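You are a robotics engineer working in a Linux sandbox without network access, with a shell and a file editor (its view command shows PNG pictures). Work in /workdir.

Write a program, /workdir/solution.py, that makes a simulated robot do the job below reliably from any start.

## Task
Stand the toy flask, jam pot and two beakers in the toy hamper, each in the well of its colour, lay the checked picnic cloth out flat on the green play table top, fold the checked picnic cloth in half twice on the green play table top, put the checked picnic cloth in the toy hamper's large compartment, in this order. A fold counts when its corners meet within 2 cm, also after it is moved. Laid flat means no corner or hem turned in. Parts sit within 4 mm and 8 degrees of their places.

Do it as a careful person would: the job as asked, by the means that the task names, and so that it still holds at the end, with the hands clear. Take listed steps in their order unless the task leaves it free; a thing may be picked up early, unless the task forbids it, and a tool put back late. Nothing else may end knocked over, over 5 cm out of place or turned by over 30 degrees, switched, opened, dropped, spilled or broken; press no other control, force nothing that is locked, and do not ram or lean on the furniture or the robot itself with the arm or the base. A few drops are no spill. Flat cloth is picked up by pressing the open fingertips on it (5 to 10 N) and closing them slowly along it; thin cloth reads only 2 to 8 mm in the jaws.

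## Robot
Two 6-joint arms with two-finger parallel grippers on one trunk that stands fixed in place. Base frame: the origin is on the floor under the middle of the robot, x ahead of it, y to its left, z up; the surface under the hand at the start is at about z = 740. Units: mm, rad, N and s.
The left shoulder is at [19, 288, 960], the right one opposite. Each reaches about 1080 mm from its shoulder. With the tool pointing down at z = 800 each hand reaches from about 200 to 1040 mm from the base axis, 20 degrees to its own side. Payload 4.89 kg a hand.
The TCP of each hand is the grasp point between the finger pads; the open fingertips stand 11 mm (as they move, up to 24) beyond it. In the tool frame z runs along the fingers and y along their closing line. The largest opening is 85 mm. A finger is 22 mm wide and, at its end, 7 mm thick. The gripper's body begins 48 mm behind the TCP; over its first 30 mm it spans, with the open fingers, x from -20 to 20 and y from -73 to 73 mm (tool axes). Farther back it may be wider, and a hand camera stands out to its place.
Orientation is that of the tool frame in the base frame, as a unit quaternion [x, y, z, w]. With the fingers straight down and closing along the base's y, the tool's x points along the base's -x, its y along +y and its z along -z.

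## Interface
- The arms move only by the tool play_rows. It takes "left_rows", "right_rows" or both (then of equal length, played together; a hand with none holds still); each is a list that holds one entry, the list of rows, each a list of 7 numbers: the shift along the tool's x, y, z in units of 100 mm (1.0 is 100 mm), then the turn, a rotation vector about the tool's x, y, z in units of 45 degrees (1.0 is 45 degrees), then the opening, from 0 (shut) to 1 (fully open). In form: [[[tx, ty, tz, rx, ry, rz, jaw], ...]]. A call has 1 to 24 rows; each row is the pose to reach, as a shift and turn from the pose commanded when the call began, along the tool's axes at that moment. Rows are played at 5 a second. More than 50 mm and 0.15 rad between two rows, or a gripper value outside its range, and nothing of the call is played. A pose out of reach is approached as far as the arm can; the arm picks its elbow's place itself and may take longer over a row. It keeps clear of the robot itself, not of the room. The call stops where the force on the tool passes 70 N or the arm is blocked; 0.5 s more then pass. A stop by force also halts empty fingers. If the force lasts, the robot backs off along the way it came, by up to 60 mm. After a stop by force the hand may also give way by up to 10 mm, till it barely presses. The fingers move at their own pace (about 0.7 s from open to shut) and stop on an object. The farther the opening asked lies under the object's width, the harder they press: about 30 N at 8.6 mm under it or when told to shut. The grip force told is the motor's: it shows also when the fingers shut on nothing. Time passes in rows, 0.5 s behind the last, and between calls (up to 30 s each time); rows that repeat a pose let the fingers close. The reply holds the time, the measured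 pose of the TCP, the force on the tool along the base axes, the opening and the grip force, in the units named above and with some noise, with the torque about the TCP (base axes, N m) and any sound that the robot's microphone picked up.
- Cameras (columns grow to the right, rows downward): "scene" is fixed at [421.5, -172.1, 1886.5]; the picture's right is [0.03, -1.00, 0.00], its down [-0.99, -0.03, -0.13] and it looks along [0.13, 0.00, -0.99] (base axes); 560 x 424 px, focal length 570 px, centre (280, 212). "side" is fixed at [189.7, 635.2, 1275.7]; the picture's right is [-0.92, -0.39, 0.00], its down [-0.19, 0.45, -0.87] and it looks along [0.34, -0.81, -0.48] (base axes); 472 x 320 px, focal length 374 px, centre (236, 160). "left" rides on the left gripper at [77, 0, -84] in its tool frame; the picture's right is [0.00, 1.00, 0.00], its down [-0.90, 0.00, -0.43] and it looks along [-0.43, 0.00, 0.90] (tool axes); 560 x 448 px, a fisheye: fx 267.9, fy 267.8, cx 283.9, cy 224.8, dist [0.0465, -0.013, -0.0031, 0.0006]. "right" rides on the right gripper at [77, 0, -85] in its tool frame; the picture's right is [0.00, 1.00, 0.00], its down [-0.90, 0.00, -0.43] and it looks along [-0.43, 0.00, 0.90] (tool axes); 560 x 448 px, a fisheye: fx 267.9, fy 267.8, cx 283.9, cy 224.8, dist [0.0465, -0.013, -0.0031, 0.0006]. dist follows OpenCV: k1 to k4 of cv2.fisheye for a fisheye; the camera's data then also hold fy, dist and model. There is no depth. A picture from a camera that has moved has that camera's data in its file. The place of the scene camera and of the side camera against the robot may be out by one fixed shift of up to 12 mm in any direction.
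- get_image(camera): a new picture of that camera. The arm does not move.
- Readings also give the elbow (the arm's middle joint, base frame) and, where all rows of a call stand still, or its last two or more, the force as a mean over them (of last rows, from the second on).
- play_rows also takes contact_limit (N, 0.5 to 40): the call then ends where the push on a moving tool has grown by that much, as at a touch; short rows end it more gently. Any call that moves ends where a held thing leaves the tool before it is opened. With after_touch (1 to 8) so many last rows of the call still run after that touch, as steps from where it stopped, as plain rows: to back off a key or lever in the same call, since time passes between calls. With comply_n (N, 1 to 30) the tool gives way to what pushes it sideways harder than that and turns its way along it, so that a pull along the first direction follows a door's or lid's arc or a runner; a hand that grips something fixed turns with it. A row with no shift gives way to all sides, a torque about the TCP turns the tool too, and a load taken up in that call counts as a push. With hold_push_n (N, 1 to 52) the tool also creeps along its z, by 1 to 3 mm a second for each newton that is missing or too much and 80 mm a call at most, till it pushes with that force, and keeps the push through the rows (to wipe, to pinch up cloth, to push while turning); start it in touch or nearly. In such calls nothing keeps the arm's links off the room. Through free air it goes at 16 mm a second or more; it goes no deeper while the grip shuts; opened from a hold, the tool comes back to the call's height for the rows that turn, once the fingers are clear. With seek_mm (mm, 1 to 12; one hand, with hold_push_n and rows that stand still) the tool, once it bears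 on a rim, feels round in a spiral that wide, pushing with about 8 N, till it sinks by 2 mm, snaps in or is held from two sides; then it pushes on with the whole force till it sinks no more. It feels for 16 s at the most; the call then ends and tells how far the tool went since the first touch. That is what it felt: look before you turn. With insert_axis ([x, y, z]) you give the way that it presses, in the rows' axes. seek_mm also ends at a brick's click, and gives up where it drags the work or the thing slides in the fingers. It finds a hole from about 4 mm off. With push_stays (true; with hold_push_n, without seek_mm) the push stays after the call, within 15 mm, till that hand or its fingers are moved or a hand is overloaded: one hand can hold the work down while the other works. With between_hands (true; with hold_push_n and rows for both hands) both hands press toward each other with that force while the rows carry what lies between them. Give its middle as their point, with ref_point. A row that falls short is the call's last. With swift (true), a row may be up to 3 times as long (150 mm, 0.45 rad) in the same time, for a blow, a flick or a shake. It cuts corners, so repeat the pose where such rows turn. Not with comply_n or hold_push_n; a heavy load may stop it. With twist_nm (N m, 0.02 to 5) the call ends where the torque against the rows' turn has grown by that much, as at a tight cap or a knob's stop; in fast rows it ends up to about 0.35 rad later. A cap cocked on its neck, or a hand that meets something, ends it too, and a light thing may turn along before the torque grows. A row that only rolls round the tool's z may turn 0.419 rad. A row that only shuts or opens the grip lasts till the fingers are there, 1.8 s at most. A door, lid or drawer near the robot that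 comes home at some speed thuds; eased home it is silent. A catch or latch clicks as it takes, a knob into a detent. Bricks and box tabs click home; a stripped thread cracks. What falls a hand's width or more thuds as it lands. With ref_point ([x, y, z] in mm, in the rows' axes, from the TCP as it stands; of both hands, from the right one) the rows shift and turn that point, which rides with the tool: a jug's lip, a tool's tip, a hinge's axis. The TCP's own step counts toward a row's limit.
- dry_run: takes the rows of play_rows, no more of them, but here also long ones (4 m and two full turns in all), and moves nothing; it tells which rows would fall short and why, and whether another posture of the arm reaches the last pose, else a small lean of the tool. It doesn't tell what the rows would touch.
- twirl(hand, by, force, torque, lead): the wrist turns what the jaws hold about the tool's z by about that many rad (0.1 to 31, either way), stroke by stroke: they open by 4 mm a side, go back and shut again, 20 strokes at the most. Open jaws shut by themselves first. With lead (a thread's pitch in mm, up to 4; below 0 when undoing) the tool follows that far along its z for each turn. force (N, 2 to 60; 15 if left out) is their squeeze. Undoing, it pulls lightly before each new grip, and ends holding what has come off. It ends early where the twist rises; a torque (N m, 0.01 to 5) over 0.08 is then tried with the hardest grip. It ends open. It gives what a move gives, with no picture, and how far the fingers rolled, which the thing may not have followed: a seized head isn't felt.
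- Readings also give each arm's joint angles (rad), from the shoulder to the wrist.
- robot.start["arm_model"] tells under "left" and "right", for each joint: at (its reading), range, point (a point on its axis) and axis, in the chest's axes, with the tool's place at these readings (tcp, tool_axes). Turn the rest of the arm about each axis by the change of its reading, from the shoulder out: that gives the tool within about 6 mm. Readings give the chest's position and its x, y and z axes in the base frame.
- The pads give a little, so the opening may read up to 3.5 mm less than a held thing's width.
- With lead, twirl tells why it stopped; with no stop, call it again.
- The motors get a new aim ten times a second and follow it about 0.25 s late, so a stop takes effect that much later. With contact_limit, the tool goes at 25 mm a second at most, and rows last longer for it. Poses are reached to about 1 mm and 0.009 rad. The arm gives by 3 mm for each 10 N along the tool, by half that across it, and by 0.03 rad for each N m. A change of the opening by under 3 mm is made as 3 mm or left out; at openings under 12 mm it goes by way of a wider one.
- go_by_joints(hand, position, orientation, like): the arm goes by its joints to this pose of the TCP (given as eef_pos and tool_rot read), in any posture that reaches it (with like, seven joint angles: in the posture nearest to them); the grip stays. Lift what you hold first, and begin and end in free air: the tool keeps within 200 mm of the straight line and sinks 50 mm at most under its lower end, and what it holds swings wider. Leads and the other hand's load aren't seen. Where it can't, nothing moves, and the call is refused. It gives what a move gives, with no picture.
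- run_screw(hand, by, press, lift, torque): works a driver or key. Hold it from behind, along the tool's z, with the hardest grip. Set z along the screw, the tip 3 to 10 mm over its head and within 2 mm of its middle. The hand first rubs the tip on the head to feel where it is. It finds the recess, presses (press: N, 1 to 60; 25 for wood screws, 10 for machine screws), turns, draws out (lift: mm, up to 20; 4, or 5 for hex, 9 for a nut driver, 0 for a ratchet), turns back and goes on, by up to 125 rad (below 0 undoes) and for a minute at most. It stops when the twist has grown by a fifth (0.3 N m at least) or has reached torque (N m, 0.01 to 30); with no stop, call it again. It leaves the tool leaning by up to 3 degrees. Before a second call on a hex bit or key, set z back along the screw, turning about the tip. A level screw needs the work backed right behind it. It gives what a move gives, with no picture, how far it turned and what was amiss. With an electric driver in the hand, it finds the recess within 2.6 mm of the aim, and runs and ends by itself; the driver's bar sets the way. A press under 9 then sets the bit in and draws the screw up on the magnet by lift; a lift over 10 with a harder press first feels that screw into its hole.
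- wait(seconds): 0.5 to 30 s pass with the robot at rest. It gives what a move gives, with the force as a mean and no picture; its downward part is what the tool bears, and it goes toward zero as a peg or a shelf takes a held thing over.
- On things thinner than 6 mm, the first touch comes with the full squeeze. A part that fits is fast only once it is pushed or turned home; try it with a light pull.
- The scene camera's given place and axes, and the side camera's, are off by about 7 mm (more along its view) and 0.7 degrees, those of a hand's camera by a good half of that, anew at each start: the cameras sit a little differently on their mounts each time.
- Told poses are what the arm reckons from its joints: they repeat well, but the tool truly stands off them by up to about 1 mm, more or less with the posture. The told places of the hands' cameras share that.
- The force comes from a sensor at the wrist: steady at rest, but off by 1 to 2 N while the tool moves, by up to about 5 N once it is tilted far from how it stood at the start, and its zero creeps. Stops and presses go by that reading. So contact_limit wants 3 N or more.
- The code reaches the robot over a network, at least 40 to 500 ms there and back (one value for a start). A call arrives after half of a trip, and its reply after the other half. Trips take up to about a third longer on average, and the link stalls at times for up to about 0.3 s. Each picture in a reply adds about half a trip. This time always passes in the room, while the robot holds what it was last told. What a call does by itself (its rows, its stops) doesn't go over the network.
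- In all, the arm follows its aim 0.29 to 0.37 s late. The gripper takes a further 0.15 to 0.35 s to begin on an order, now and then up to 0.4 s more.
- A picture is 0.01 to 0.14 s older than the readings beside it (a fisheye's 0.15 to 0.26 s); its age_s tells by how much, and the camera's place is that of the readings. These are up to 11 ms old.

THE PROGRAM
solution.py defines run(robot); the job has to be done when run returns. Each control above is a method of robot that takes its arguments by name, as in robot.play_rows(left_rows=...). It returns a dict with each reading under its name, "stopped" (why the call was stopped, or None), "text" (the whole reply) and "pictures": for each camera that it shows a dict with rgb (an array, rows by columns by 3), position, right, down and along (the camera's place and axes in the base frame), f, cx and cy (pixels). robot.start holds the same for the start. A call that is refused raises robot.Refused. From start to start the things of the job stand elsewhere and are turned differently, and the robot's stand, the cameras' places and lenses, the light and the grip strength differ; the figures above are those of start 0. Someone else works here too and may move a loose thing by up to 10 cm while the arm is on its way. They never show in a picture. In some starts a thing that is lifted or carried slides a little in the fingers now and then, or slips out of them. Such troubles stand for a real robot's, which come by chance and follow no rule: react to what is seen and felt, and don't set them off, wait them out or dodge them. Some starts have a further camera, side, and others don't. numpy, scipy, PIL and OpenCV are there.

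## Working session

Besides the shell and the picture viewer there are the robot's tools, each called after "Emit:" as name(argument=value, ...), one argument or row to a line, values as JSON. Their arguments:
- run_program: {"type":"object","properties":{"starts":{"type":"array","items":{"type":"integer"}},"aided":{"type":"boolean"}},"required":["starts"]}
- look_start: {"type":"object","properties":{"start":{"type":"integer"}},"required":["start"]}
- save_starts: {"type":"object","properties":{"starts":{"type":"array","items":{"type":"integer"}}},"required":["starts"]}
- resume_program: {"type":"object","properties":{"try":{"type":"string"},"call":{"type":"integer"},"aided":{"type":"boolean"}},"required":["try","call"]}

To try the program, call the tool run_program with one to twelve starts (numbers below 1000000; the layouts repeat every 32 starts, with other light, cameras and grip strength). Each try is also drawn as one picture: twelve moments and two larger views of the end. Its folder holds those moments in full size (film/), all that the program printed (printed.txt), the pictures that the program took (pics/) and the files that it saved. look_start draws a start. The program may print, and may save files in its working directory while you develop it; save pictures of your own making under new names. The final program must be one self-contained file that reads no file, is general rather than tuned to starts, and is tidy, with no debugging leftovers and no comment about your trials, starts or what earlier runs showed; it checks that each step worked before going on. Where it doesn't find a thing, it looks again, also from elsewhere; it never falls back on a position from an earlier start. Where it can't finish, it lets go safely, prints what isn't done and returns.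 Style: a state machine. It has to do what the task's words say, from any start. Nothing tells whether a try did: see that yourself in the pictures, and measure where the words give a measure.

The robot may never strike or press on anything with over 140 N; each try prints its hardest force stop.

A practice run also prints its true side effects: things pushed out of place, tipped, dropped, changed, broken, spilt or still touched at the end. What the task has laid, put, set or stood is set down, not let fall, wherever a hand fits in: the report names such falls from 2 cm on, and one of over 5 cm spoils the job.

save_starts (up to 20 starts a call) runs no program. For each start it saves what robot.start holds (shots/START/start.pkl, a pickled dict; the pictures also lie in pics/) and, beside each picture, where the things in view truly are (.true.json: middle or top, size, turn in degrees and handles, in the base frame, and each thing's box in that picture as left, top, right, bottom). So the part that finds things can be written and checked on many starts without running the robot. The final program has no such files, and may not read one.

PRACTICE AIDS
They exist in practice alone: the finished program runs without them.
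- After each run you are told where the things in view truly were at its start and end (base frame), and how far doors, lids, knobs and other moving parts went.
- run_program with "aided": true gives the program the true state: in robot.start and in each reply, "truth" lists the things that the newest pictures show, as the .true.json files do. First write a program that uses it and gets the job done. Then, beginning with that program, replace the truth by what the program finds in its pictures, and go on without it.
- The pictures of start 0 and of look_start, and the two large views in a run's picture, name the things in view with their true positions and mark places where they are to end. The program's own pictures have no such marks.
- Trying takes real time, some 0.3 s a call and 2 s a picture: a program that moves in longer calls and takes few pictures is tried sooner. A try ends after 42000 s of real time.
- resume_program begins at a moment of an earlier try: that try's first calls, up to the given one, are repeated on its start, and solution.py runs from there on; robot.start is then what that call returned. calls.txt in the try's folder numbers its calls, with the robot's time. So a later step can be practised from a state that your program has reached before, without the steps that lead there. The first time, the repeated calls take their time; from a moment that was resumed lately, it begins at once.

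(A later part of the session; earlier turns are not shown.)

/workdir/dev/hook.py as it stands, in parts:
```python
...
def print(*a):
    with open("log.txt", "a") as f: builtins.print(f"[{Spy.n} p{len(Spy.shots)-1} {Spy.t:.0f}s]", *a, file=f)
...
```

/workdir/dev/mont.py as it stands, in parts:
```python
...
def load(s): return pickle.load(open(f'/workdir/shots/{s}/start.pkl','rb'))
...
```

```bash
cd /workdir && cat dev/p4_cloth.py dev/hook.py dev/e5.py
```

```text
# ---------------------------------------------------------------------------------------- the cloth

CHECK_PERIOD = 20.0
Corner = namedtuple("Corner", "point sides angle hems")


class Cloth:
    """The cloth's outline on a level as one view shows it, and the corners of that outline."""

    PITCH = 1.25

    def __init__(self, view, table, z=TABLE_Z + 2):
        self.grid = grid = Map(table, TABLE_HALF + 60, self.PITCH, z)
        red, green, clear, shade = view.sample([view.colour("red"), view.green, view.clear, view.red], grid.points)
        checks = cv2.morphologyEx((red * clear > 0.5).astype(np.uint8), cv2.MORPH_OPEN, self.brush(2))
        body = cv2.morphologyEx(checks, cv2.MORPH_CLOSE, self.brush(13))
        body = self.largest(cv2.morphologyEx(body, cv2.MORPH_OPEN, self.brush(4)))
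        mask = cv2.dilate(body, self.brush(16)) & (green < 0.5) & (clear > 0.5)
        self.mask = self.largest(cv2.morphologyEx(mask, cv2.MORPH_OPEN, self.brush(2)))
        self.area = float(self.mask.sum()) * self.PITCH ** 2
        self.whole = self.area > 4000 and clear[cv2.dilate(self.mask, self.brush(5)) > 0].min() > 0.5
        if not self.area:
            return
        contour = cv2.findContours(self.mask, cv2.RETR_EXTERNAL, cv2.CHAIN_APPROX_NONE)[0][0][:, 0, ::-1]
        lengths = np.cumsum(norm(contour - np.roll(contour, 1, axis=0))) * self.PITCH
        self.outline = grid.world(np.column_stack([np.interp(np.arange(1, lengths[-1], 1.05), lengths, c) for c in contour.T]))
        self.centre = grid.world(np.argwhere(self.mask).mean(axis=0))
        inner = cv2.erode(self.mask, self.brush(2)) > 0
        self.spots, self.whiteness = grid.points[inner][:, :2], np.exp(-shade[inner])
        self.corners = self.find_corners()

    def brush(self, radius):
        return cv2.getStructuringElement(cv2.MORPH_ELLIPSE, (2 * int(radius / self.PITCH) + 1,) * 2)

    @staticmethod
    def largest(mask):
        contours = cv2.findContours(mask, cv2.RETR_EXTERNAL, cv2.CHAIN_APPROX_SIMPLE)[0]
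        return cv2.drawContours(0 * mask, sorted(contours, key=cv2.contourArea)[-1:], -1, 1, -1)

    def hem_likeness(self, points, direction):
        """1 where the checks run along the direction, as they do at a hem; -1 where they cross it diagonally."""
        near = norm(self.spots - points.mean(axis=0)) < 24
        spots, whiteness = self.spots[near], self.whiteness[near]
        if len(spots) < 50:
            return 0.0
        angles = np.linspace(0, np.pi, 36, endpoint=False)
        waves = np.exp(2j * np.pi / CHECK_PERIOD * spots @ heading(bearing(direction) + angles).T)
        power = np.abs((whiteness - whiteness.mean()) @ waves) ** 4
        return float(power @ np.cos(4 * angles) / power.sum())

    def find_corners(self):
        outline = self.outline
        bend = wrap(bearing(np.roll(outline, -22, axis=0) - outline) - bearing(outline - np.roll(outline, 22, axis=0)))
        bend = np.mean([np.roll(bend, shift) for shift in range(-3, 4)], axis=0)
        corners = []
        while bend.max() > 0.5:
            index = int(bend.argmax())
            bend[np.arange(index - 24, index + 25) % len(bend)] = 0
            runs = [outline[(index + way * np.arange(5, 34)) % len(outline)] for way in (-1, 1)]
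            sides = [unit(np.polyfit(np.arange(len(run)), run, 1)[0]) for run in runs]
            angle = np.arccos(np.clip(sides[0] @ sides[1], -1, 1))
            point = outline[index]
            if 0.6 < angle < 2.2:
                normals = left_of(np.array(sides))
                crossing = np.linalg.solve(normals, [normal @ run.mean(axis=0) for normal, run in zip(normals, runs)])
                point = crossing if norm(crossing - point) < 7 else point
            corners.append(Corner(point, sides, angle, [self.hem_likeness(run, side) for run, side in zip(runs, sides)]))
        return corners


import time, builtins, traceback, pickle
np.set_printoptions(precision=1, suppress=True, linewidth=250, legacy="1.25")
class Spy:
    n = 0; t = 0; truth = {}; t0 = time.time(); shots = []
    def __init__(s, robot):
        s.r = robot; s.start = robot.start; s.Refused = robot.Refused; s.see(robot.start)
    def see(s, rep):
        Spy.t = rep.get("time_s", Spy.t)
        b = [t for t in rep.get("truth", []) if t["name"] == "toy beaker"]
        for t in rep.get("truth", []): Spy.truth[t["name"]] = t
        if b: Spy.truth["beakers"] = b
    def __getattr__(s, name):
        def call(**kw):
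            rep = getattr(s.r, name)(**kw); Spy.n += 1; s.see(rep)
            extra = [l[:110] for l in rep["text"].split("\n") if not l.startswith(("left_", "right_", "time_s", "chest", "left joints", "right joints", "stops so far", "hardest press")) and "as was asked" not in l]
            if extra and name != "get_image": print("  !", extra)
            if name == "get_image":
                Spy.shots.append(dict(n=Spy.n, cam=kw["camera"], truth=rep.get("truth"), read={k: v for k, v in rep.items() if k.startswith(("left_", "right_"))}))
            return rep
        return call
def print(*a):
    with open("log.txt", "a") as f: builtins.print(f"[{Spy.n} p{len(Spy.shots)-1} {Spy.t:.0f}s]", *a, file=f)
def TC():
    t = Spy.truth.get("checked picnic cloth")
    return np.array(t["own_corners"]) if t else None
def TS():
    t = Spy.truth.get("checked picnic cloth")
    return " ".join("%d,%d,%d" % (c[0], c[1], c[2] - 740) for c in t["own_corners"]) + f" open {t['lies_open']} top {t['top_z']-740:.0f}" if t else ""
run_plain = run
def run(robot):
    try: run_plain(Spy(robot))
    except Exception: print("CRASH", traceback.format_exc()[-700:]); builtins.print("CRASH")
    print("real", int(time.time() - Spy.t0))
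    pickle.dump(dict(shots=Spy.shots, keep=KEEP), open("shots.pkl", "wb"))
KEEP = {}

POS = np.array([[513, -346], [495, -436], [654, -446], [523, -450], [618, -437], [467, -371], [504, -360], [641, -349], [521, -481], [607, -440], [617, -406], [578, -368], [465, -463], [514, -438], [455, -590], [522, -396], [629, -401], [610, -365], [532, -362], [578, -357], [525, -360], [540, -320], [455, -392], [602, -480], [386, -552], [578, -492], [504, -483], [538, -358], [654, -435], [601, -484], [450, -476], [442, -496]])
ORDER = [0, 2, 3, 8, 9, 10, 13, 16, 18, 22, 1, 5]
def viewpoint(hand, target, distance, yaw, table, aim=-0.1):
    for angle in np.arange(0, 0.95, 0.1):
        rot = leaned(pointing_down(yaw), target - ARM_BASE[hand], angle)
        tip = target - distance * rot @ unit([aim, 0, 1]) - rot @ CAMERA_MOUNT
        if can_reach(hand, tip, rot, table): return Pose(tip, rot, FULL_OPENING)
    raise Trouble("no viewpoint")

class X:
    def __init__(s, robot):
        s.arms = Arms(robot); s.robot = robot
        lay = int(norm(POS - robot.start["right_eef_pos"][:2]).argmin()); s.k = ORDER.index(lay) if lay in ORDER else 0
        s.L = 290.
    def F(s, h): return np.array(s.arms.readings[h + "_contact_force"])
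    def side(s, tag): s.arms.look("side"); print(tag, TS())
    def setup(s):
        arms = s.arms
        V = {c: View(p) for c, p in s.robot.start["pictures"].items() if c != "side"}
        table = find_table(V.values()); hamper = find_hamper(V["left"], table); views = []
        for k, (loc, dist, yaw) in enumerate((((WELL_ROW_X, 0), 215, -.4), ((WELL_ROW_X, 0), 215, 1.9), ((0, -60), 340, np.pi / 2))):
            st = {RIGHT: viewpoint(RIGHT, at(hamper.world(loc), WELL_RIM_Z), dist, yaw, table)}
            if k == 0: st[LEFT] = Pose(np.array([420, 420, 1020.]), pointing_down(0))
            arms.move(st); v = arms.look(RIGHT); hamper = find_hamper(v, table); views.append((v, hamper))
        arms.mount_error[RIGHT], s.hamper = calibrate(views, hamper); KEEP["cal"] = arms.mount_error[RIGHT]; KEEP["hamper"] = tuple(s.hamper)
        s.table = Frame(s.hamper.origin + [75, -268], 0.); s.where = s.table.world([-50, -150])
    def toys(s):
        arms, table, hamper = s.arms, s.table, s.hamper
        arms.move({RIGHT: viewpoint(RIGHT, at(hamper.world((20, -180)), 760), 330, np.pi / 2, table, -.42)}); over = arms.look(RIGHT)
        T = [t for t in Spy.shots[-1]["truth"] if t["name"] in ("toy flask", "toy beaker", "toy jam pot")]
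        for toy in TOYS:
            C = [t for t in T if t["name"][4:] in toy.name]
            t = max(C, key=lambda t: over.sample([cv2.blur(over.colour(toy.colour), (15, 15))], np.array([[t["centre"]]]))[0][0, 0]); T.remove(t); c = at(t["centre"], 740)
            for i in range(3):
                best = None
                for yaw in np.arange(-1.2, 2.2, .2):
                    for lean in np.arange(0, .8, .1):
                        rot = pointing_down(yaw, lean)
                        if can_reach(RIGHT, c + UP * 100, rot, table) and can_reach(RIGHT, c + UP * 20, rot, table):
                            cl = min([30] + [norm(c[:2] + sg * 36 * rot[:2, 1] - o["centre"][:2]) - 30 for sg in (1, -1) for o in T])
                            sc = cl - 40 * lean - 3 * abs(yaw - np.pi / 2)
                            if best is None or sc > best[0]: best = (sc, yaw, lean)
                            break
                _, yaw, lean = best; rot = pointing_down(yaw, lean)
                arms.move({RIGHT: Pose(at(c, 845), rot, 52)}); arms.look(RIGHT)
                now = [o for o in Spy.shots[-1]["truth"] if o["name"] == t["name"] and all(norm(np.array(o["centre"]) - q["centre"]) > 5 for q in T) and abs(o["centre"][1] - hamper.origin[1]) > 100]
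                c2 = at(min(now, key=lambda o: norm(o["centre"] - c))["centre"], 740) if now else c
                if norm(c2 - c) < 2: break
                print("moved", toy.name, c2 - c); c = c2
            off = UP * (toy.grip_at + 10) + 10 * rot[:, 2]
            try:
                arms.move({RIGHT: Pose(c + off)}, {RIGHT: Pose()}, {RIGHT: Pose(opening=2 * toy.top_radius - 5)}, step=25, hold=1); w = arms.width(RIGHT); arms.look(RIGHT)
                rot2 = pointing_down(hamper.yaw + np.pi / 2, lean); off2 = rot2 @ rot.T @ off
                side = at(hamper.world(toy.well + [48, 0]), 800); well = at(hamper.world(toy.well), HAMPER_FLOOR_Z)
                arms.move({RIGHT: Pose(at(c, 805) + off)}, {RIGHT: Pose(side + off2, rot2)}); arms.look(RIGHT)
                arms.move({RIGHT: Pose(at(well, 800) + off2)}, {RIGHT: Pose(at(well, 764) + off2)}, step=25)
                touched = arms.move({RIGHT: Pose(well - 4 * UP + off2)}, step=5, contact_limit=4)
                print(toy.name, "lean %.1f" % lean, w, arms.readings["right_grasp_force"], "set", touched, arms.tip(RIGHT) - off2 - well, s.F(RIGHT))
                if (arms.tip(RIGHT) - off2 - well)[2] > 4:
                    arms.move({RIGHT: Pose()}, hold=3, hold_push_n=8, seek_mm=5); print(" seek", arms.tip(RIGHT) - off2 - well, s.F(RIGHT))
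            except Trouble as e: print("TROUBLE", e)
            arms.move({RIGHT: Pose(opening=46)}, {RIGHT: Pose(at(arms.tip(RIGHT), 845))}, step=30)
        arms.move({RIGHT: viewpoint(RIGHT, at(hamper.world((WELL_ROW_X, 0)), WELL_RIM_Z), 240, 0, table, -.4)}); arms.look(RIGHT)
    def survey(s, tag):
        arms = s.arms
        for i in range(2):
            park = Pose(at(s.hamper.world([-230, 130]), 1000), pointing_down(-.8))
            arms.move({LEFT: park, RIGHT: viewpoint(RIGHT, at(s.where, 740), 440, 0.1, s.table)})
            c = Cloth(arms.look(RIGHT), s.table); s.where = c.centre
            if c.whole: break
        print(tag, TS(), "area", int(c.area)); return c
    def clear(s, hand, tip, rot):
        p = Posture(hand, tip, rot); loc = np.column_stack([s.hamper.local(p.balls), p.balls[:, 2]])
        gaps = [norm(np.maximum(np.abs(loc - m) - h, 0)) - p.RADII for m, h in (((0, 0, 740), (130, 100, 30)), ((-97, 0, 740), (18, 90, 55)), ((-97, 72, 740), (17, 17, 87)))]
        return p.in_reach and p.room_clearance(s.table) > 8 and np.min(gaps) > 5
    def grips(s, hand, point, inward, along, insets=(6, 12), want=None, free=True):
        """Pinch poses by rising cost."""
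        out = []
        for cost, n, e, a, b in ((0, inward, along, *insets), (.5, unit(inward + along), along * 0, 14, 0), (.9, along, inward, *insets))[:3 if free else 1]:
            for yaw in bearing(n) + np.array([1, -1]) * np.pi / 2:
                for lean in np.arange(0, .75, .1):
                    rot = pointing_down(yaw, lean); tip = at(point + a * n + b * e, 745 + 11 * np.sin(lean))
                    if s.clear(hand, tip, rot) and s.clear(hand, tip + 60 * UP, rot):
                        out.append((cost + lean + (0 if want is None else .4 * abs(wrap(yaw - want))), Pose(tip, rot), yaw, lean))
        return sorted(out, key=lambda g: g[0])
    def pinch(s, poses, w=30, push=6):
        arms = s.arms
        arms.move({h: Pose(at(p.tip, 850), reaching(h, at(p.tip, 850), p.rot, s.table), w) for h, p in poses.items()}, {h: Pose(p.tip + 40 * UP, p.rot) for h, p in poses.items()}, poses, hold=1)
        arms.play({h: [arms.pose(h)._replace(opening=j) for j in [w] * 4 + list(np.arange(w - 6, 11, -6)) + [0] * 3] for h in poses}, hold_push_n=push)
        print(" pinched", [(arms.width(h), arms.readings[h + "_grasp_force"], round(arms.tip(h)[2] - 740, 1), round(s.F(h)[2], 1)) for h in poses])
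        return all(arms.width(h) > .8 for h in poses)
    def release(s, hands, away=(0, 0), w=30):
        arms = s.arms; away = at(away, 0)
        arms.move({h: Pose(opening=w) for h in hands}, hold=1)
        arms.move({h: Pose(arms.tip(h) + away + 8 * UP) for h in hands}, {h: Pose(arms.tip(h) + away + 50 * UP) for h in hands}, {h: s.air(h, at(arms.tip(h) + away, 860), arms.rot(h)) for h in hands}, step=25)
    def air(s, h, tip, rot):
        r = reaching(h, tip, rot, s.table, 1.3)
        if r is None: raise Trouble(f"{h} cannot reach {tip}")
        return Pose(tip, r)
    def kite(s, c, corner):
        arms = s.arms
        end = s.hamper.world([-125, -165]); u = unit(np.array([-.42, 1.]))
        G = sorted((g for a, b in permutations(corner.sides) for g in s.grips(RIGHT, corner.point, unit(b - a * (a @ b)), a, want=1.2, free=False)), key=lambda g: g[0])
        if not s.pinch({RIGHT: G[0][1]}): return s.release([RIGHT])
        rot = pointing_down(np.clip(1.2 + wrap(G[0][2] - 1.2) + (0, -1.2, 1.2)[s.k % 3], -1.5, 2.0))
        arms.move({RIGHT: s.air(RIGHT, at(c.centre, 950), G[0][1].rot)}, {RIGHT: s.air(RIGHT, at(end - 450 * u, 1150), rot)}, hold=2); s.side(" hung")
        arms.move({RIGHT: s.air(RIGHT, at(end - 40 * u, 770), rot)}, {RIGHT: s.air(RIGHT, at(end, 750), rot)}, step=32)
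        s.release([RIGHT], 12 * u)
    def spread(s, c, P, Q):
        arms = s.arms; plans = []
        for a, b in ((P, Q), (Q, P)):
            e = unit(b.point - a.point); n = left_of(e) * np.sign(left_of(e) @ (c.centre - a.point)); swing = wrap(-np.pi / 2 - bearing(e))
            def inset(k, e):
                # keep the finger on the cloth at narrow corners
                return (6, 12) if k.angle > 1.2 else (3, 18)
            for gl in s.grips(LEFT, a.point, n, e, inset(a, e), bearing(e))[:12]:
                for gr in s.grips(RIGHT, b.point, n, -e, inset(b, -e), bearing(-e))[:12]:
                    plans.append((gl[0] + gr[0] + .5 * abs(swing), gl, gr, swing))
        for cost, gl, gr, swing in sorted(plans, key=lambda p: p[0]):
            if abs(swing) < 2.0 and Posture(LEFT, *gl[1][:2]).clearance_to(Posture(RIGHT, *gr[1][:2])) > 25: break
        else: print(" no plan"); return False
        print(" spread", P.point, Q.point, "swing %.1f" % swing, "yaw/lean", np.round([gl[2:], gr[2:]], 1).tolist())
        if not s.pinch({LEFT: gl[1], RIGHT: gr[1]}): arms.look(LEFT); arms.look(RIGHT); s.release(HANDS); return True
        span = norm(arms.tip(LEFT) - arms.tip(RIGHT)); mid = (arms.tip(LEFT) + arms.tip(RIGHT))[:2] / 2; e0 = bearing(arms.tip(RIGHT) - arms.tip(LEFT)); swing = wrap(-np.pi / 2 - e0)
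        end = s.hamper.world([-135, -290])
        def two(m, z, sp, part=1.):
            e = heading(e0 + swing * part)
            return {h: s.air(h, at(m + sg * e * sp / 2, z), pointing_down(g[2] + part * wrap(sg * np.pi / 2 * (1 if abs(wrap(g[2] + swing - sg * np.pi / 2)) < 1.7 else -1) - g[2] - swing) + swing * part, g[3] * (1 - part))) for h, sg, g in ((LEFT, -1, gl), (RIGHT, 1, gr))}
        top = end + [340, 0]; H = 740 + s.L + 45
        arms.move(two(mid, 850, span * .95, 0), *(two(mid + (top - mid) * p, 850 + (H - 850) * min(1, 1.5 * p), span * .92, p) for p in (.33, .66, 1)), step=38, hold=2)
        t = arms.move(two(top, H, max(span, s.L) + 50), step=3, contact_limit=3.5); sp = norm(arms.tip(LEFT) - arms.tip(RIGHT))
        print(" span %.0f -> %.0f" % (span, sp), t, s.F(LEFT), s.F(RIGHT), arms.width(LEFT), arms.width(RIGHT)); s.side(" taut")
        sp -= 10
        arms.move(two(top, H - 20, sp), two(end + [190, 0], 900, sp), two(end + [45, 0], 772, sp), two(end, 750, sp), step=30)
        arms.look(RIGHT); s.release(HANDS, (-12, 0)); return True
    def flatten(s):
        for i in range(7):
            c = s.survey("S%d" % i); tc = TC()
            sides = [norm(tc[j] - tc[j - 1]) for j in range(4)]
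            if Spy.truth["checked picnic cloth"]["lies_open"] > .96: print("FLAT", np.round(sides)); return c
            ids = [next((j for j in range(4) if norm(k.point - tc[j, :2]) < 17), None) for k in c.corners]
            print("  corners", [(j, int(np.degrees(k.angle)), int(10 * k.hems[0]), int(10 * k.hems[1])) for j, k in zip(ids, c.corners)])
            pairs = []
            for (j, a), (m, b) in combinations(zip(ids, c.corners), 2):
                d = norm(a.point - b.point)
                if j is not None and m is not None and (j - m) % 2 and d > 150: pairs.append((abs(a.angle - 1.57) + abs(b.angle - 1.57), a, b))
                elif (j is None) != (m is None) and .75 * s.L < d < 1.22 * s.L: pairs.append((3 + abs(d / s.L - 1), a, b))
            try:
                if not any(s.spread(c, a, b) for _, a, b in sorted(pairs, key=lambda p: p[0])):
                    s.kite(c, min(c.corners, key=lambda k: norm(k.point - tc[:, :2]).min() + 20 * abs(k.angle - 1.57) + (0 if i else .2 * norm(k.point - tc[1, :2]))))
            except Trouble as e:
                print("TROUBLE", e); s.side(" tr"); s.arms.move({h: Pose(opening=40) for h in HANDS}); s.release(HANDS)
    def fold(s, pts, tgt, yaws, ins, w, hgt, tilt=0.):
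        arms = s.arms; u = unit(tgt[RIGHT] - pts[RIGHT])
        for i in range(2):
            poses = {h: s.grips(h, pts[h], u, u * 0, (ins, 0), yaws[h], False)[0][1] for h in pts}
            if tilt: poses = {h: Pose(p.tip + 3 * UP, leaned(p.rot, u, tilt)) for h, p in poses.items()}
            if s.pinch(poses, w): break
            arms.look(RIGHT); s.release(list(pts)); ins += 6
        arms.look(RIGHT); print(" held", TS())
        D = np.mean([norm(tgt[h] - pts[h]) for h in pts]); st = {h: arms.pose(h) for h in pts}
        arms.move(*({h: s.air(h, st[h].tip + (at(tgt[h] - u * 14, st[h].tip[2] + 12) - st[h].tip) * (1 - np.cos(t)) / 2 + UP * D * hgt * np.sin(t), st[h].rot) for h in pts} for t in np.linspace(0, np.pi, 17)[1:]))
        s.side(" over"); arms.look(RIGHT); s.release(list(pts), u * 14)
    def folds(s):
        arms, k = s.arms, s.k; c = TC()[:, :2]
        near = sorted(np.argsort(c[:, 0])[:2], key=lambda i: -c[i, 1]); far = sorted(np.argsort(c[:, 0])[2:], key=lambda i: -c[i, 1])
        u = unit(c[far].mean(0) - c[near].mean(0)); v = left_of(u); a = bearing(u)
        ins, w, tilt = [(6, 30, 0), (14, 36, 0), (6, 36, .12)][k % 3]; print("variant", k, ins, w, tilt)
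        if k % 4 == 3: s.fold({RIGHT: c[near].mean(0)}, {RIGHT: c[far].mean(0)}, {RIGHT: a + np.pi / 2}, ins, w, .25)
        else: s.fold({LEFT: c[near[0]] - v * 25, RIGHT: c[near[1]] + v * 25}, {LEFT: c[far[0]] - v * 25, RIGHT: c[far[1]] + v * 25}, {LEFT: a - np.pi / 2, RIGHT: a + np.pi / 2}, ins, w, .3)
        s.survey("fold1"); c = TC()[:, :2]; print("ERR1", (c[near] - c[far]).tolist())
        S = norm(c[far[0]] - c[far[1]]); v = unit(c[far[0]] - c[far[1]]); u = -left_of(v); a = bearing(u)
        s.fold({RIGHT: c[far[1]] - u * S * .23}, {RIGHT: c[far[0]] - u * S * .23}, {RIGHT: a}, ins, w + 6, .3, tilt)
        s.survey("fold2"); c = TC()[:, :2]; print("ERR2", (c - c[far[0]]).tolist())
        q = c[far[0]]; comp = s.hamper.world(COMPARTMENT)
        if k % 2: n = -v; p = q - u * S * .23 + n * 8; e = np.array([0, 1.]); end = comp + e * 62; ln = 135
        else: n = -unit(u + v); p = q + n * 22; e = unit(np.array([1, 1.])); end = comp + e * 78; ln = 170
        yaw = bearing(n) + np.pi / 2; rot = leaned(pointing_down(yaw), n, .14)
        s.pinch({RIGHT: Pose(at(p, 752), rot)}, 48); arms.look(RIGHT)
        rot2 = pointing_down(bearing(-e) + np.pi / 2); A = lambda p, z, r: {RIGHT: s.air(RIGHT, at(p, z), r)}
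        arms.move(A(p + n * ln * .4, 740 + ln * .7, rot), A(p + n * ln * .8, 800 + ln, rot), A(end - e * ln, 830 + ln, rot2), step=30, hold=2); s.side(" carried")
        arms.move(A(end - e * ln, 755 + ln, rot2), A(end - e * ln * .4, 750 + ln * .65, rot2), A(end, 762, rot2), step=20); s.side(" in")
        s.release([RIGHT], e * 5, 26); arms.move({RIGHT: viewpoint(RIGHT, at(comp, 750), 260, 0, s.table)}); arms.look(RIGHT); s.side("end"); c = TC()[:, :2]; print("ERR3", (c - c[far[0]]).tolist())

def run(robot):
    x = X(robot); x.setup(); x.toys()
    if x.flatten(): x.folds()
```

```bash
cd /workdir && for f in r0 r1 r2 r3 r4 fake t2 vs crop sum mp; do echo "### $f"; cat dev/$f.py; done; nproc; free -g
```

```text
### r0

class R(X):
    def __init__(s, robot, hamper=(599, 89), cal=(-2.1, -3.7, -2.1, -.0052, -.0035, .0035)):
        robot.start.update(robot.wait(seconds=.5)); X.__init__(s, robot)
        s.hamper = Frame(np.array(hamper, float), 0.); s.table = Frame(s.hamper.origin + [75, -268], 0.); s.where = s.hamper.world([0, -300]); s.arms.mount_error[RIGHT] = np.array(cal); s.L = 280
    def see(s, tag, cam=RIGHT): s.arms.look(cam); print(tag, TS()); return TC()
    def down(s, poses, w):
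        s.arms.move({h: Pose(at(p.tip, max(790, s.arms.tip(h)[2] - 100)), p.rot, w) for h, p in poses.items()}, poses, hold=1)
    def jaws(s, hands, js, **kw):
        s.arms.play({h: [s.arms.pose(h)._replace(opening=j) for j in js] for h in hands}, **kw)
        print("  jaws", [(s.arms.width(h), s.arms.readings[h + "_grasp_force"], round(s.arms.tip(h)[2] - 740, 1), round(s.F(h)[2], 1)) for h in hands])
    def pinch2(s, poses, w, push=6, step=6):
        s.down(poses, w); s.jaws(list(poses), [w] * 4 + list(np.arange(w - step, 11, -step)) + [0] * 3, hold_push_n=push)
        if any(s.arms.width(h) < .5 for h in poses) and w < 64: s.iron(list(poses), w); s.pinch2(poses, w + 8, 8)
    def up(s, hands, dz, step=25): s.arms.move({h: Pose(s.arms.tip(h) + dz * UP) for h in hands}, step=step)
    def iron(s, hands, w, push=4):
        s.jaws(hands, [0] * 3 + list(np.arange(14, w + 1, 8.)) + [w], hold_push_n=push); s.up(hands, 45)
    def lay(s, yaws, swing, end, u, hang, tilt=.8, run=200, z0=740, leans=None, clear=0, zend=8, op=16):
        A = s.arms; H = list(yaws); tips = {h: A.tip(h)[:2] for h in H}; mid = np.mean(list(tips.values()), 0); rots = {h: A.rot(h) for h in H}; u = np.array(u, float)
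        def st(m, z, part=1., t=0.):
            Rz = turn(UP * swing * part)
            return {h: Pose(at(m, z) + Rz @ at(tips[h] - mid, 0), leaned(Rz @ rots[h], -u, t)) for h in H}
        top = end - u * run; Z = z0 + hang + 25 + clear
        S1 = [st(mid, Z, 0), *(st(mid + (top - mid) * p, Z, p) for p in (.25, .5, .75, 1))]
        S2 = [st(top, z0 + hang + 4), st(top + u * run * .3, z0 + hang - 22, 1, tilt * .2), st(top + u * run * .7, z0 + hang * .4, 1, tilt * .7), st(end, z0 + zend, 1, tilt)]
        if len(H) > 1: print("  gaps", [int(Posture(LEFT, *q[LEFT][:2]).clearance_to(Posture(RIGHT, *q[RIGHT][:2]))) for q in S1 + S2])
        A.move(*S1, step=22, hold=2); s.see(" hung", "side"); A.move(*S2, step=18); s.see(" laid", "side")
        A.move({h: Pose(opening=op) for h in H}, hold=1)
        A.move({h: Pose(A.tip(h) - 35 * A.rot(h)[:, 2]) for h in H}, {h: Pose(A.tip(h) - 35 * A.rot(h)[:, 2] + 80 * UP) for h in H}, step=20)
### r1

def run(robot):
    s = R(robot); A = s.arms; c = s.see("start"); P = pointing_down
    # brush the standing corners outward
    d = {LEFT: unit([-1, 1]), RIGHT: unit([-1, -.4])}; k = {LEFT: np.array([456, -74.]), RIGHT: np.array([452, -357.])}
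    s.down({LEFT: Pose(at(k[LEFT] - 45 * d[LEFT], 744), P(-3 * np.pi / 4)), RIGHT: Pose(at(k[RIGHT] - 45 * d[RIGHT], 744), P(1.9))}, 0)
    A.move({h: Pose(at(k[h] + 4 * d[h], 744)) for h in HANDS}, step=8); print(s.F(LEFT), s.F(RIGHT)); s.up(HANDS, 50); A.look(LEFT); c = s.see("brushed")
    # ridge pinch at the far corners: left across the hem, right along the diagonal
    s.pinch2({LEFT: Pose(at(c[0, :2] + [-27, -15], 745), P(-np.pi / 2)), RIGHT: Pose(at(c[3, :2] + [-27, 13], 745), P(np.pi / 2))}, 46)
    A.look(LEFT); s.see("pinched"); s.up(HANDS, 40); A.look(LEFT); s.see("lifted"); s.up(HANDS, -37)
    s.iron(HANDS, 50); A.look(LEFT); c = s.see("ironed")
    # steer
    m = c.mean(0); A.move({LEFT: Pose(np.array([450, 250, 950.]), P(-.8))})
    s.down({RIGHT: Pose(at(m, 734), P(1.5))}, 85); s.jaws([RIGHT], [85] * 4, hold_push_n=5)
    A.move({RIGHT: Pose(A.tip(RIGHT) + [60, -60, 0])}, {RIGHT: Pose(None, P(.7))}, step=15, hold_push_n=5); print(s.F(RIGHT))
    s.up([RIGHT], 60); s.survey("steered"); c2 = TC(); print(c2.mean(0) - m, wrap(bearing(c2 - c2.mean(0)) - bearing(c - m)) * 57.3)
### r2

def run(robot):
    s = R(robot); A = s.arms; c = s.see("start"); P = pointing_down
    d = {LEFT: unit([-1, 1]), RIGHT: unit([-1, -.4])}; k = {LEFT: np.array([455, -72.]), RIGHT: np.array([454, -357.])}
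    s.down({LEFT: Pose(at(k[LEFT] - 45 * d[LEFT], 744), P(-3 * np.pi / 4)), RIGHT: Pose(at(k[RIGHT] - 45 * d[RIGHT], 744), P(1.9))}, 0)
    A.move({h: Pose(at(k[h] - 8 * d[h], 744)) for h in HANDS}, step=8); s.jaws(HANDS, [0] * 20, hold_push_n=6); s.see("pressing"); s.up(HANDS, 50)
    k = s.survey("ironed"); c = TC()
    a, b = (c[0, :2] + c[1, :2]) / 2 - [0, 14], (c[3, :2] + c[2, :2]) / 2 + [0, 14]
    s.pinch2({LEFT: Pose(at(a, 745), P(-np.pi / 2)), RIGHT: Pose(at(b, 745), P(np.pi / 2))}, 48); s.see("pinched")
    s.lay(dict.fromkeys(HANDS), 0, np.array([540, -220.]), (-1, 0), 120, .7)
    k = s.survey("fold1"); c = TC(); lo, hi = k.outline.min(0), k.outline.max(0); print(lo, hi); y = c[:, 1].mean()
    g = {LEFT: Pose(np.array([lo[0] + 16, y, 750]), P(0, .35)), RIGHT: Pose(np.array([min(c[:, 0]) - 13, y, 748]), P(0, -.2))}
    print(Posture(LEFT, *g[LEFT][:2]).clearance_to(Posture(RIGHT, *g[RIGHT][:2])))
    A.move({RIGHT: Pose(at(g[RIGHT].tip, 850), g[RIGHT].rot, 48)}); A.move({LEFT: Pose(at(g[LEFT].tip, 850), g[LEFT].rot, 48)})
    s.pinch2(g, 50); A.look(LEFT); s.see("pinched")
    s.lay(dict.fromkeys(HANDS), -np.pi / 2, np.array([560, -220.]), (-1, 0), 120, .7)
    k = s.survey("fold2"); A.move({RIGHT: viewpoint(RIGHT, at(k.centre, 745), 220, .8, s.table, -.45)}); A.look(RIGHT); A.look("side")
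    lo, hi = k.outline.min(0), k.outline.max(0); print(lo, hi)
    A.move({LEFT: Pose(np.array([420, 450, 1000.]), P(0))})
    s.pinch2({RIGHT: Pose(np.array([lo[0] + 12, k.centre[1], 752]), P(np.pi / 2))}, 44); s.see("pinched")
    s.lay({RIGHT: 0}, -np.pi / 2, s.hamper.world(COMPARTMENT + [0, 55]), (0, 1), 125, .3, 150, 744, clear=40, zend=12)
    A.move({RIGHT: viewpoint(RIGHT, at(s.hamper.world(COMPARTMENT), 745), 220, .8, s.table, -.45)}); s.see("end"); A.look("side")
### r3

def run(robot):
    s = R(robot); A = s.arms; P = pointing_down
    k = s.survey("fold1"); c = TC(); lo, hi = k.outline.min(0), k.outline.max(0); y = (lo[1] + hi[1]) / 2
    g = {LEFT: Pose(np.array([lo[0] + 22, y, 750]), P(0, .35)), RIGHT: Pose(np.array([hi[0] - 18, y, 748]), P(0, -.2))}
    A.move({RIGHT: Pose(at(g[RIGHT].tip, 850), g[RIGHT].rot, 48)}); A.move({LEFT: Pose(at(g[LEFT].tip, 850), g[LEFT].rot, 48)})
    s.pinch2(g, 54); A.look(LEFT); s.see("pinched")
    s.lay(dict.fromkeys(HANDS), -np.pi / 2, np.array([560, -220.]), (-1, 0), 120, 0., zend=7, op=30)
    k = s.survey("fold2"); lo, hi = k.outline.min(0), k.outline.max(0); print(lo, hi)
    A.move({LEFT: Pose(np.array([420, 450, 1000.]), P(0)), RIGHT: Pose(np.array([570, -270, 800.]), P(np.pi / 2, .5), 85)}); A.look(RIGHT)
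    s.down({RIGHT: Pose(np.array([556, -220, 747.]), P(np.pi / 2))}, 50); A.look(RIGHT); s.jaws([RIGHT], [40, 30, 20, 12, 0, 0]); s.see("pinched")
    s.lay({RIGHT: 0}, -3 * np.pi / 2 + 2 * np.pi - np.pi, s.hamper.world(COMPARTMENT + [0, 52]), (0, 1), 120, .3, 140, 744, clear=40, zend=9)
    A.move({RIGHT: viewpoint(RIGHT, at(s.hamper.world(COMPARTMENT), 745), 220, .8, s.table, -.45)}); s.see("end"); A.look("side")
### r4

def run(robot):
    s = R(robot); A = s.arms; P = pointing_down
    k = s.survey("fold2"); o = k.outline; y0, y1 = np.percentile(o[:, 1], [4, 96])
    x = [o[np.abs(o[:, 1] - y) < 8, 0].min() for y in (y1 - 20, y0 + 18)]; print(x, y0, y1)
    g = {LEFT: Pose(np.array([x[0] + 31, y1 - 20, 752]), P(-np.pi / 2, .2)), RIGHT: Pose(np.array([x[1] + 31, y0 + 18, 752]), P(np.pi / 2, .2))}
    A.move({RIGHT: Pose(at(g[RIGHT].tip, 850), g[RIGHT].rot, 48)}); A.move({LEFT: Pose(at(g[LEFT].tip, 850), g[LEFT].rot, 48)})
    s.pinch2(g, 50, 9); A.look(LEFT); s.see("pinched")
    s.lay(dict.fromkeys(HANDS), 0, s.hamper.world(COMPARTMENT + [-34, 0]), (-1, 0), 100, 0., 122, 744, clear=40, zend=9, op=34)
    A.move({LEFT: Pose(np.array([420, 450, 1000.]), P(0))})
    A.move({RIGHT: viewpoint(RIGHT, at(s.hamper.world(COMPARTMENT), 745), 220, .8, s.table, -.45)}); s.see("end"); A.look("side")
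### fake
# crude offline robot: perfect motion, canned pictures; only to shake out coding errors
import numpy as np,pickle,json,glob
from scipy.spatial.transform import Rotation as R
class Fake:
    class Refused(Exception): pass
    def __init__(s,start):
        s.start=pickle.load(open(f'/workdir/shots/{start}/start.pkl','rb')); s.st={k:v for k,v in s.start.items() if k!='pictures'}; s.st.update(text='',stopped=None); s.rows=0
    def play_rows(s,**kw):
        for h in ('left','right'):
            if h+'_rows' in kw:
                rows=np.array(kw[h+'_rows'][0]); assert 1<=len(rows)<=24
                d=np.diff(np.vstack([np.zeros(7),rows]),axis=0)
                rs=R.from_rotvec(np.vstack([np.zeros(3),rows[:,3:6]])*np.pi/4)
                if np.linalg.norm(d[:,:3],axis=1).max()>.5 or (rs[:-1].inv()*rs[1:]).magnitude().max()>.15 or rows[:,6].min()<0 or rows[:,6].max()>1: raise s.Refused('step')
                r=R.from_quat(s.st[h+'_tool_rot']); s.st[h+'_eef_pos']=np.array(s.st[h+'_eef_pos'])+r.apply(rows[-1,:3]*100)
                s.st[h+'_tool_rot']=(r*rs[-1]).as_quat(); s.st[h+'_width']=max(2.,rows[-1,6]*85)
        s.st['time_s']+=len(rows)/5+.8
        return dict(s.st)
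    def wait(s,seconds): return dict(s.st)
    def get_image(s,camera): return dict(s.st,pictures=s.start['pictures'],truth=s.truth)
### t2
import os,json,sys
exec(open('/workdir/solution.py').read())
from fake import Fake; from geo import truth, loadpic
os.chdir('/tmp')
for st in (18,1,5,2):
    open('log.txt','w'); f=Fake(st); f.truth=list({(t['name'],str(t.get('centre'))):t for c in ('scene','left','right') for t in truth(st,c)}.values()); f.start['truth']=f.truth
    x=X(Spy(f)); x.hamper=Frame(np.array(Spy.truth['toy hamper']['centre'][:2]),0.); x.table=Frame(x.hamper.origin+[75,-268],0.); x.where=x.table.world([-50,-150])
    x.toys(); c=x.survey('a'); x.kite(c,min(c.corners,key=lambda k:norm(k.point-TC()[1,:2])))
    A=x.hamper.world([-125,-165]); c.centre=A+[80,-200]
    x.spread(c,Corner(A,None,.8,None),Corner(A+[20,-300],None,1.9,None))
    try: x.spread(c,Corner(A,None,.8,None),Corner(A+[280,-50],None,1.57,None))
    except Trouble as e: print('T',e)
    [t for t in f.truth if 'own_corners' in t and 'checked' in t['name']][0]['own_corners']=[at(A+d+[-10,20],742) for d in ([0,0],[290,0],[290,-290],[0,-290])]; x.survey('b')
    x.folds(); builtins.print(st,[l[:90] for l in open('log.txt') if any(w in l for w in ('spread','TROU','plan','ERR3','T '))])
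### vs
# survey pictures with perception overlay: python3 vs.py ncols scale half run:start:idx,...
import sys,os; os.system('rm -f /workdir/dev/m.png')
from vc import *
def shot(r,s,k):
    d=f'/workdir/runs/{int(r):03d}_start{s}'; S=pickle.load(open(d+'/shots.pkl','rb'))
    al=sorted(f for f in glob.glob(d+'/pics/*.png') if '/000_' not in f)[-len(S['shots']):]; sh=S['shots'][k]
    v=View(loadpic(al[k]),S['keep'].get('cal') if sh['cam']=='right' else None); h=Frame(*S['keep'].get('hamper',(np.array([599.,89]),0.)))
    return v,h,Frame(h.origin+[75,-268],0.),sh
def tcl(sh):
    t=[t for t in sh['truth'] or [] if t['name']=='checked picnic cloth']; return t[0] if t else {}
if __name__=='__main__':
    ims=[]
    for a in sys.argv[4:]:
        r,s,ks=a.split(':')
        for k in ks.split(','):
            v,h,table,sh=shot(r,s,int(k)); c=Cloth(v,table); t=tcl(sh)
            ims.append(draw(v,table,c,int(sys.argv[3]),t.get('own_corners'),f"{s}:p{k} {t.get('lies_open','')} a{c.area/290**2:.2f}"))
    mont(ims,int(sys.argv[1]),'/workdir/dev/m.png',float(sys.argv[2]))
### crop
# python3 crop.py ncols scale x0 y0 x1 y1 run:start:idx,...
import os; os.system('rm -f /workdir/dev/m.png')
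import sys,glob,cv2
from mont import mont
nc=int(sys.argv[1]); sc=float(sys.argv[2]); x0,y0,x1,y1=map(int,sys.argv[3:7]); ims=[]
for a in sys.argv[7:]:
    r,s,ks=a.split(':')
    al=sorted(f for f in glob.glob(f'/workdir/runs/{int(r):03d}_start{s}/pics/*.png') if '/000_' not in f)
    for k in [k for k in ks.split(',') if not k.isdigit() or int(k)<len(al)]:
        im=cv2.imread(al[int(k)])[y0:y1,x0:x1,::-1].copy(); cv2.putText(im,f'{s}:p{k}',(3,14),0,.5,(255,255,0),2); ims.append(im)
mont(ims,nc,'/workdir/dev/m.png',sc)
### sum
import sys,re,glob
for d in sorted(glob.glob(f'/workdir/runs/{int(sys.argv[1]):03d}_start*'),key=lambda d:int(d.split('start')[1])):
    o=[]
    for l in open(d+'/log.txt'):
        m=re.match(r'\[(\d+) p(\d+) (\d+)s\] +(.*)',l)
        if not m: continue
        t=m[4]
        if re.match(r'S\d',t): o.append(f'| p{m[2]}:'+re.search(r'open (\S+)',t)[1])
        elif t.startswith('pinched'): o.append('w'+','.join(re.findall(r'\((\S+?),',t)))
        elif t.startswith('span'): o.append(''.join(t.split()[1:5]).replace('True','').replace('False','!'))
        elif t.startswith('hung'): o.append('kite')
        elif t.startswith('no plan'): o.append('np')
        elif t.startswith('!'): o+=[k for k,w in (('OOR','out of reach'),('LEANT','leant'),('FORCE','passed its limit'),('LOST','left the t')) if w in t]
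        elif t.startswith(('seek','moved')): o.append(t[:40])
    print(d.split('start')[1],*o)
### mp
import sys,glob,cv2
import os; os.system('rm -f /workdir/dev/m.png')
from mont import mont
nc=int(sys.argv[1]); sc=float(sys.argv[2])
fs=[]
for a in sys.argv[3:]:
    r,s,ks=a.split(':')
    al=sorted(f for f in glob.glob(f'/workdir/runs/{int(r):03d}_start{s}/pics/*.png') if '/000_' not in f)
    for k in [k for k in ks.split(',') if not k.isdigit() or int(k)<len(al)]:
        if k=='all': fs+=al
        elif k[0]=='n': fs+=[f for f in al if f.split('/')[-1].startswith('%03d'%int(k[1:]))]
        elif k[0]=='f': fs+=sorted(glob.glob(f'/workdir/runs/{int(r):03d}_start{s}/{k[1:]}*.png'))
        elif '..' in k: a,b=k.split('..');fs+=al[int(a):int(b) if b else None]
        else: fs.append(al[int(k)])
ims=[]
for f in fs:
    im=cv2.imread(f)[...,::-1].copy();cv2.putText(im,f.split('/')[3][9:]+':'+f.split('/')[-1][:-4],(5,22),0,.7,(255,255,0),2);ims.append(im)
mont(ims,nc,'/workdir/dev/m.png',sc)
2
               total        used        free      shared  buff/cache   available
Mem:               3           0           3           0           0           3
Swap:              0           0           0
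```

```bash
cd /workdir && ls runs/007_start1 runs/007_start1/pics | head -70; head -c 2500 runs/007_start1/log.txt; ls shots shots/1 shots/1/pics; python3 -c "
import json
print(json.dumps(json.load(open('shots/1/pics/000_scene.true.json')))[:5000])"
```

```text
runs/007_start1:
calls.txt
film
film.png
log.txt
pics
printed.txt
shots.pkl
solution.py

runs/007_start1/pics:
000_left.json
000_left.png
000_right.json
000_right.png
000_scene.json
000_scene.png
000_side.json
000_side.png
002_right.json
002_right.png
006_right.json
006_right.png
008_right.json
008_right.png
011_right.json
011_right.png
013_right.json
013_right.png
016_right.json
016_right.png
019_right.json
019_right.png
025_right.json
025_right.png
028_right.json
028_right.png
030_right.json
030_right.png
039_right.json
039_right.png
042_right.json
042_right.png
044_right.json
044_right.png
053_right.json
053_right.png
055_right.json
055_right.png
058_right.json
058_right.png
066_right.json
066_right.png
069_right.json
069_right.png
073_left.json
073_left.png
074_right.json
074_right.png
079_right.json
079_right.png
085_side.json
085_side.png
088_right.json
088_right.png
093_right.json
093_right.png
099_side.json
099_side.png
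102_right.json
[6 p2 14s] cal 12 [ 0.9  2.6 -1.9] [-0.2 -0.1  0. ] [750.3  31.8] -0.2 rms 0.1
[16 p6 38s] flask lean 0.0 31.5 20.6 set True [-0.3  0.1  0.1] [0.1 0.1 0.7]
[25 p9 56s] jam pot lean 0.0 33.6 17.3 set True [ 0.4  0.4 17.7] [-0.4 -0.3 -0.5]
[26 p9 74s]   ! ['the right tool went since the first touch: [5.3, -2.9, -0.9]']
[26 p9 74s]  seek [ 5.9 -1.5  3.5] [-0.2  6.8  7.3]
[35 p12 93s] yellow beaker lean 0.0 34.5 19.5 set True [-0.1 -0.7 14.4] [-0.4  0.2 -0.5]
[36 p12 112s]   ! ['the right tool went since the first touch: [4.5, -0.2, -4.5]']
[36 p12 112s]  seek [ 4.7 -1.4 -4.6] [-2.4  1.3  6.7]
[45 p15 132s] pink beaker lean 0.0 34.5 20.1 set True [ 0.7  0.1 16.2] [0. 0. 1.]
[46 p15 150s]   ! ['the right tool went since the first touch: [0.5, -5.0, -2.9]']
[46 p15 150s]  seek [ 1.6 -4.9 13.3] [2.7 0.5 8.3]
[51 p17 162s] S0 714,-389,1 720,-306,1 773,-361,37 864,-497,1 open 0.26 top 62 area 22517
[51 p17 162s]   corners [(1, 87, 5, 4), (3, 97, 1, 0), (None, 111, 5, -1), (None, 107, 5, 2), (None, 116, 5, 4), (None, 118, 3, -5), (None, 127, 1, -4)]
[51 p17 162s]  spread [ 721.1 -305.8] [ 837. -495.] swing -0.5 yaw/lean [[-1.0, 0.4], [2.1, 0.0]]
[53 p17 178s]  pinched [(1.2, 1.3, 4.0, 5.1), (0.0, 27.9, 0.1, 5.7)]
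[59 p20 188s] S1 714,-389,1 719,-305,1 777,-367,40 867,-498,1 open 0.26 top 58 area 22860
[59 p20 188s]   corners [(1, 101, 3, 7), (3, 107, 0, -2), (None, 120, 6, -2), (None, 128, -1, 2), (None, 116, 6, 4), (None, 119, 7, -5), (None, 121, 0, -2), (None, 135, 3, 6), (None, 127, 7, 4), (None, 130, 5, 6)]
[59 p20 188s]  spread [ 722.  -307.2] [ 907.7 -461.2] swing -0.9 yaw/lean [[-0.7, 0.4], [-3.8, 0.0]]
[61 p20 204s]  pinched [(1.5, 0.0, 4.0, 6.0), (1.2, 0.0, 0.9, 6.7)]
[63 p20 215s]  span 216 -> 340 False [-2.   2.3 -0.7] [ 0.3  1.4 -0.9] 0.0 0.0
[64 p21 215s]  taut 714,-389,1 722,-299,1 778,-368,40 881,-490,2 open 0.27 top 57
[70 p23 229s] S2 714,-389,1 722,-299,1 778,-368,40 881,-490,2 open 0.27 top 57 area 23457
[70 p23 229s]   corners [(1, 101, 7, 8), (3, 110, 0, -2), (None, 116, 5, 4), (None, 119, -1, -1), (None, 116, 6, 4), (None, 121, 7, 3), (None, 137, -2, 1), (None, 137, -5, 6), (None, 126, 8, -3), (None, 137, 3, 6)]
[70 p23 229s]  spread [ 726.4 -301.1] [ 915.9 -446.8] swing -0.9 yaw/lean [[-0.7, 0.4], [-3.8, 0.0]]
[72 p23 245s]  pinched [(2.1, 4.6, 4.9, 5.7), (1.2, 0.6, 0.9, 6.0)]
[74 p23 255s]  span 213 -> 340 False [-1.6  2.4 -0.9] [ 0.3  0.6 -0.8] 2.1 0.9
[75 p24 255s]  taut 1018,-42,74 951,-70,336 1044,-32,94 893,-200,1 open 0.2 top 336
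[81 p2shots:
0
1
10
1000
11
12
13
14
15
16
17
18
19
2
20
21
22
23
24
25
26
27
28
29
3
30
31
32
33
4
46
47
5
5003
6
7
78
79
8
9

shots/1:
pics
start.pkl

shots/1/pics:
000_left.json
000_left.png
000_left.true.json
000_right.json
000_right.png
000_right.true.json
000_scene.json
000_scene.png
000_scene.true.json
000_side.json
000_side.png
000_side.true.json
{"time_s": 0.0, "things": [{"name": "toy flask", "centre": [726.0, -188.0, 781.0], "size": [32.0, 32.0, 82.0], "yaw": -13.0, "tilt": 0, "foot_top_z": [740.0, 822.0], "box": [290, 255, 306, 273]}, {"name": "toy beaker", "centre": [792.0, -191.0, 765.0], "size": [35.0, 34.0, 50.0], "yaw": -81.0, "tilt": 0, "foot_top_z": [740.0, 790.0], "box": [279, 285, 296, 302]}, {"name": "toy beaker", "centre": [918.0, -211.0, 765.0], "size": [35.0, 34.0, 50.0], "yaw": 153.0, "tilt": 0, "foot_top_z": [740.0, 790.0], "box": [252, 341, 269, 359]}, {"name": "toy jam pot", "centre": [839.0, -129.0, 764.0], "size": [34.0, 34.0, 48.0], "yaw": 139.0, "tilt": 0, "foot_top_z": [740.0, 788.0], "box": [300, 316, 318, 333]}, {"name": "checked picnic cloth", "centre": [797.0, -394.0, 759.0], "corners": [[718.0, -425.0, 753.0], [864.0, -497.0, 741.0], [912.0, -410.0, 753.0], [720.0, -306.0, 741.0]], "top_z": 802.0, "own_corners": [[714.0, -389.0, 741.0], [720.0, -306.0, 741.0], [773.0, -361.0, 777.0], [864.0, -497.0, 741.0]], "lies_open": 0.26, "box": [143, 229, 247, 318]}, {"name": "green play table top", "top": [825.0, -235.0, 740.0], "size": [810.0, 490.0], "yaw": 90.0}, {"name": "toy hamper's large compartment", "top": [781.0, 33.0, 744.0], "size": [192.0, 188.0], "yaw": 90.0}, {"name": "toy hamper", "centre": [750.0, 33.0, 755.0], "size": [200.0, 260.0, 30.0], "yaw": -90.0, "tilt": 0, "foot_top_z": [740.0, 770.0], "box": [332, 236, 455, 381]}]}
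```

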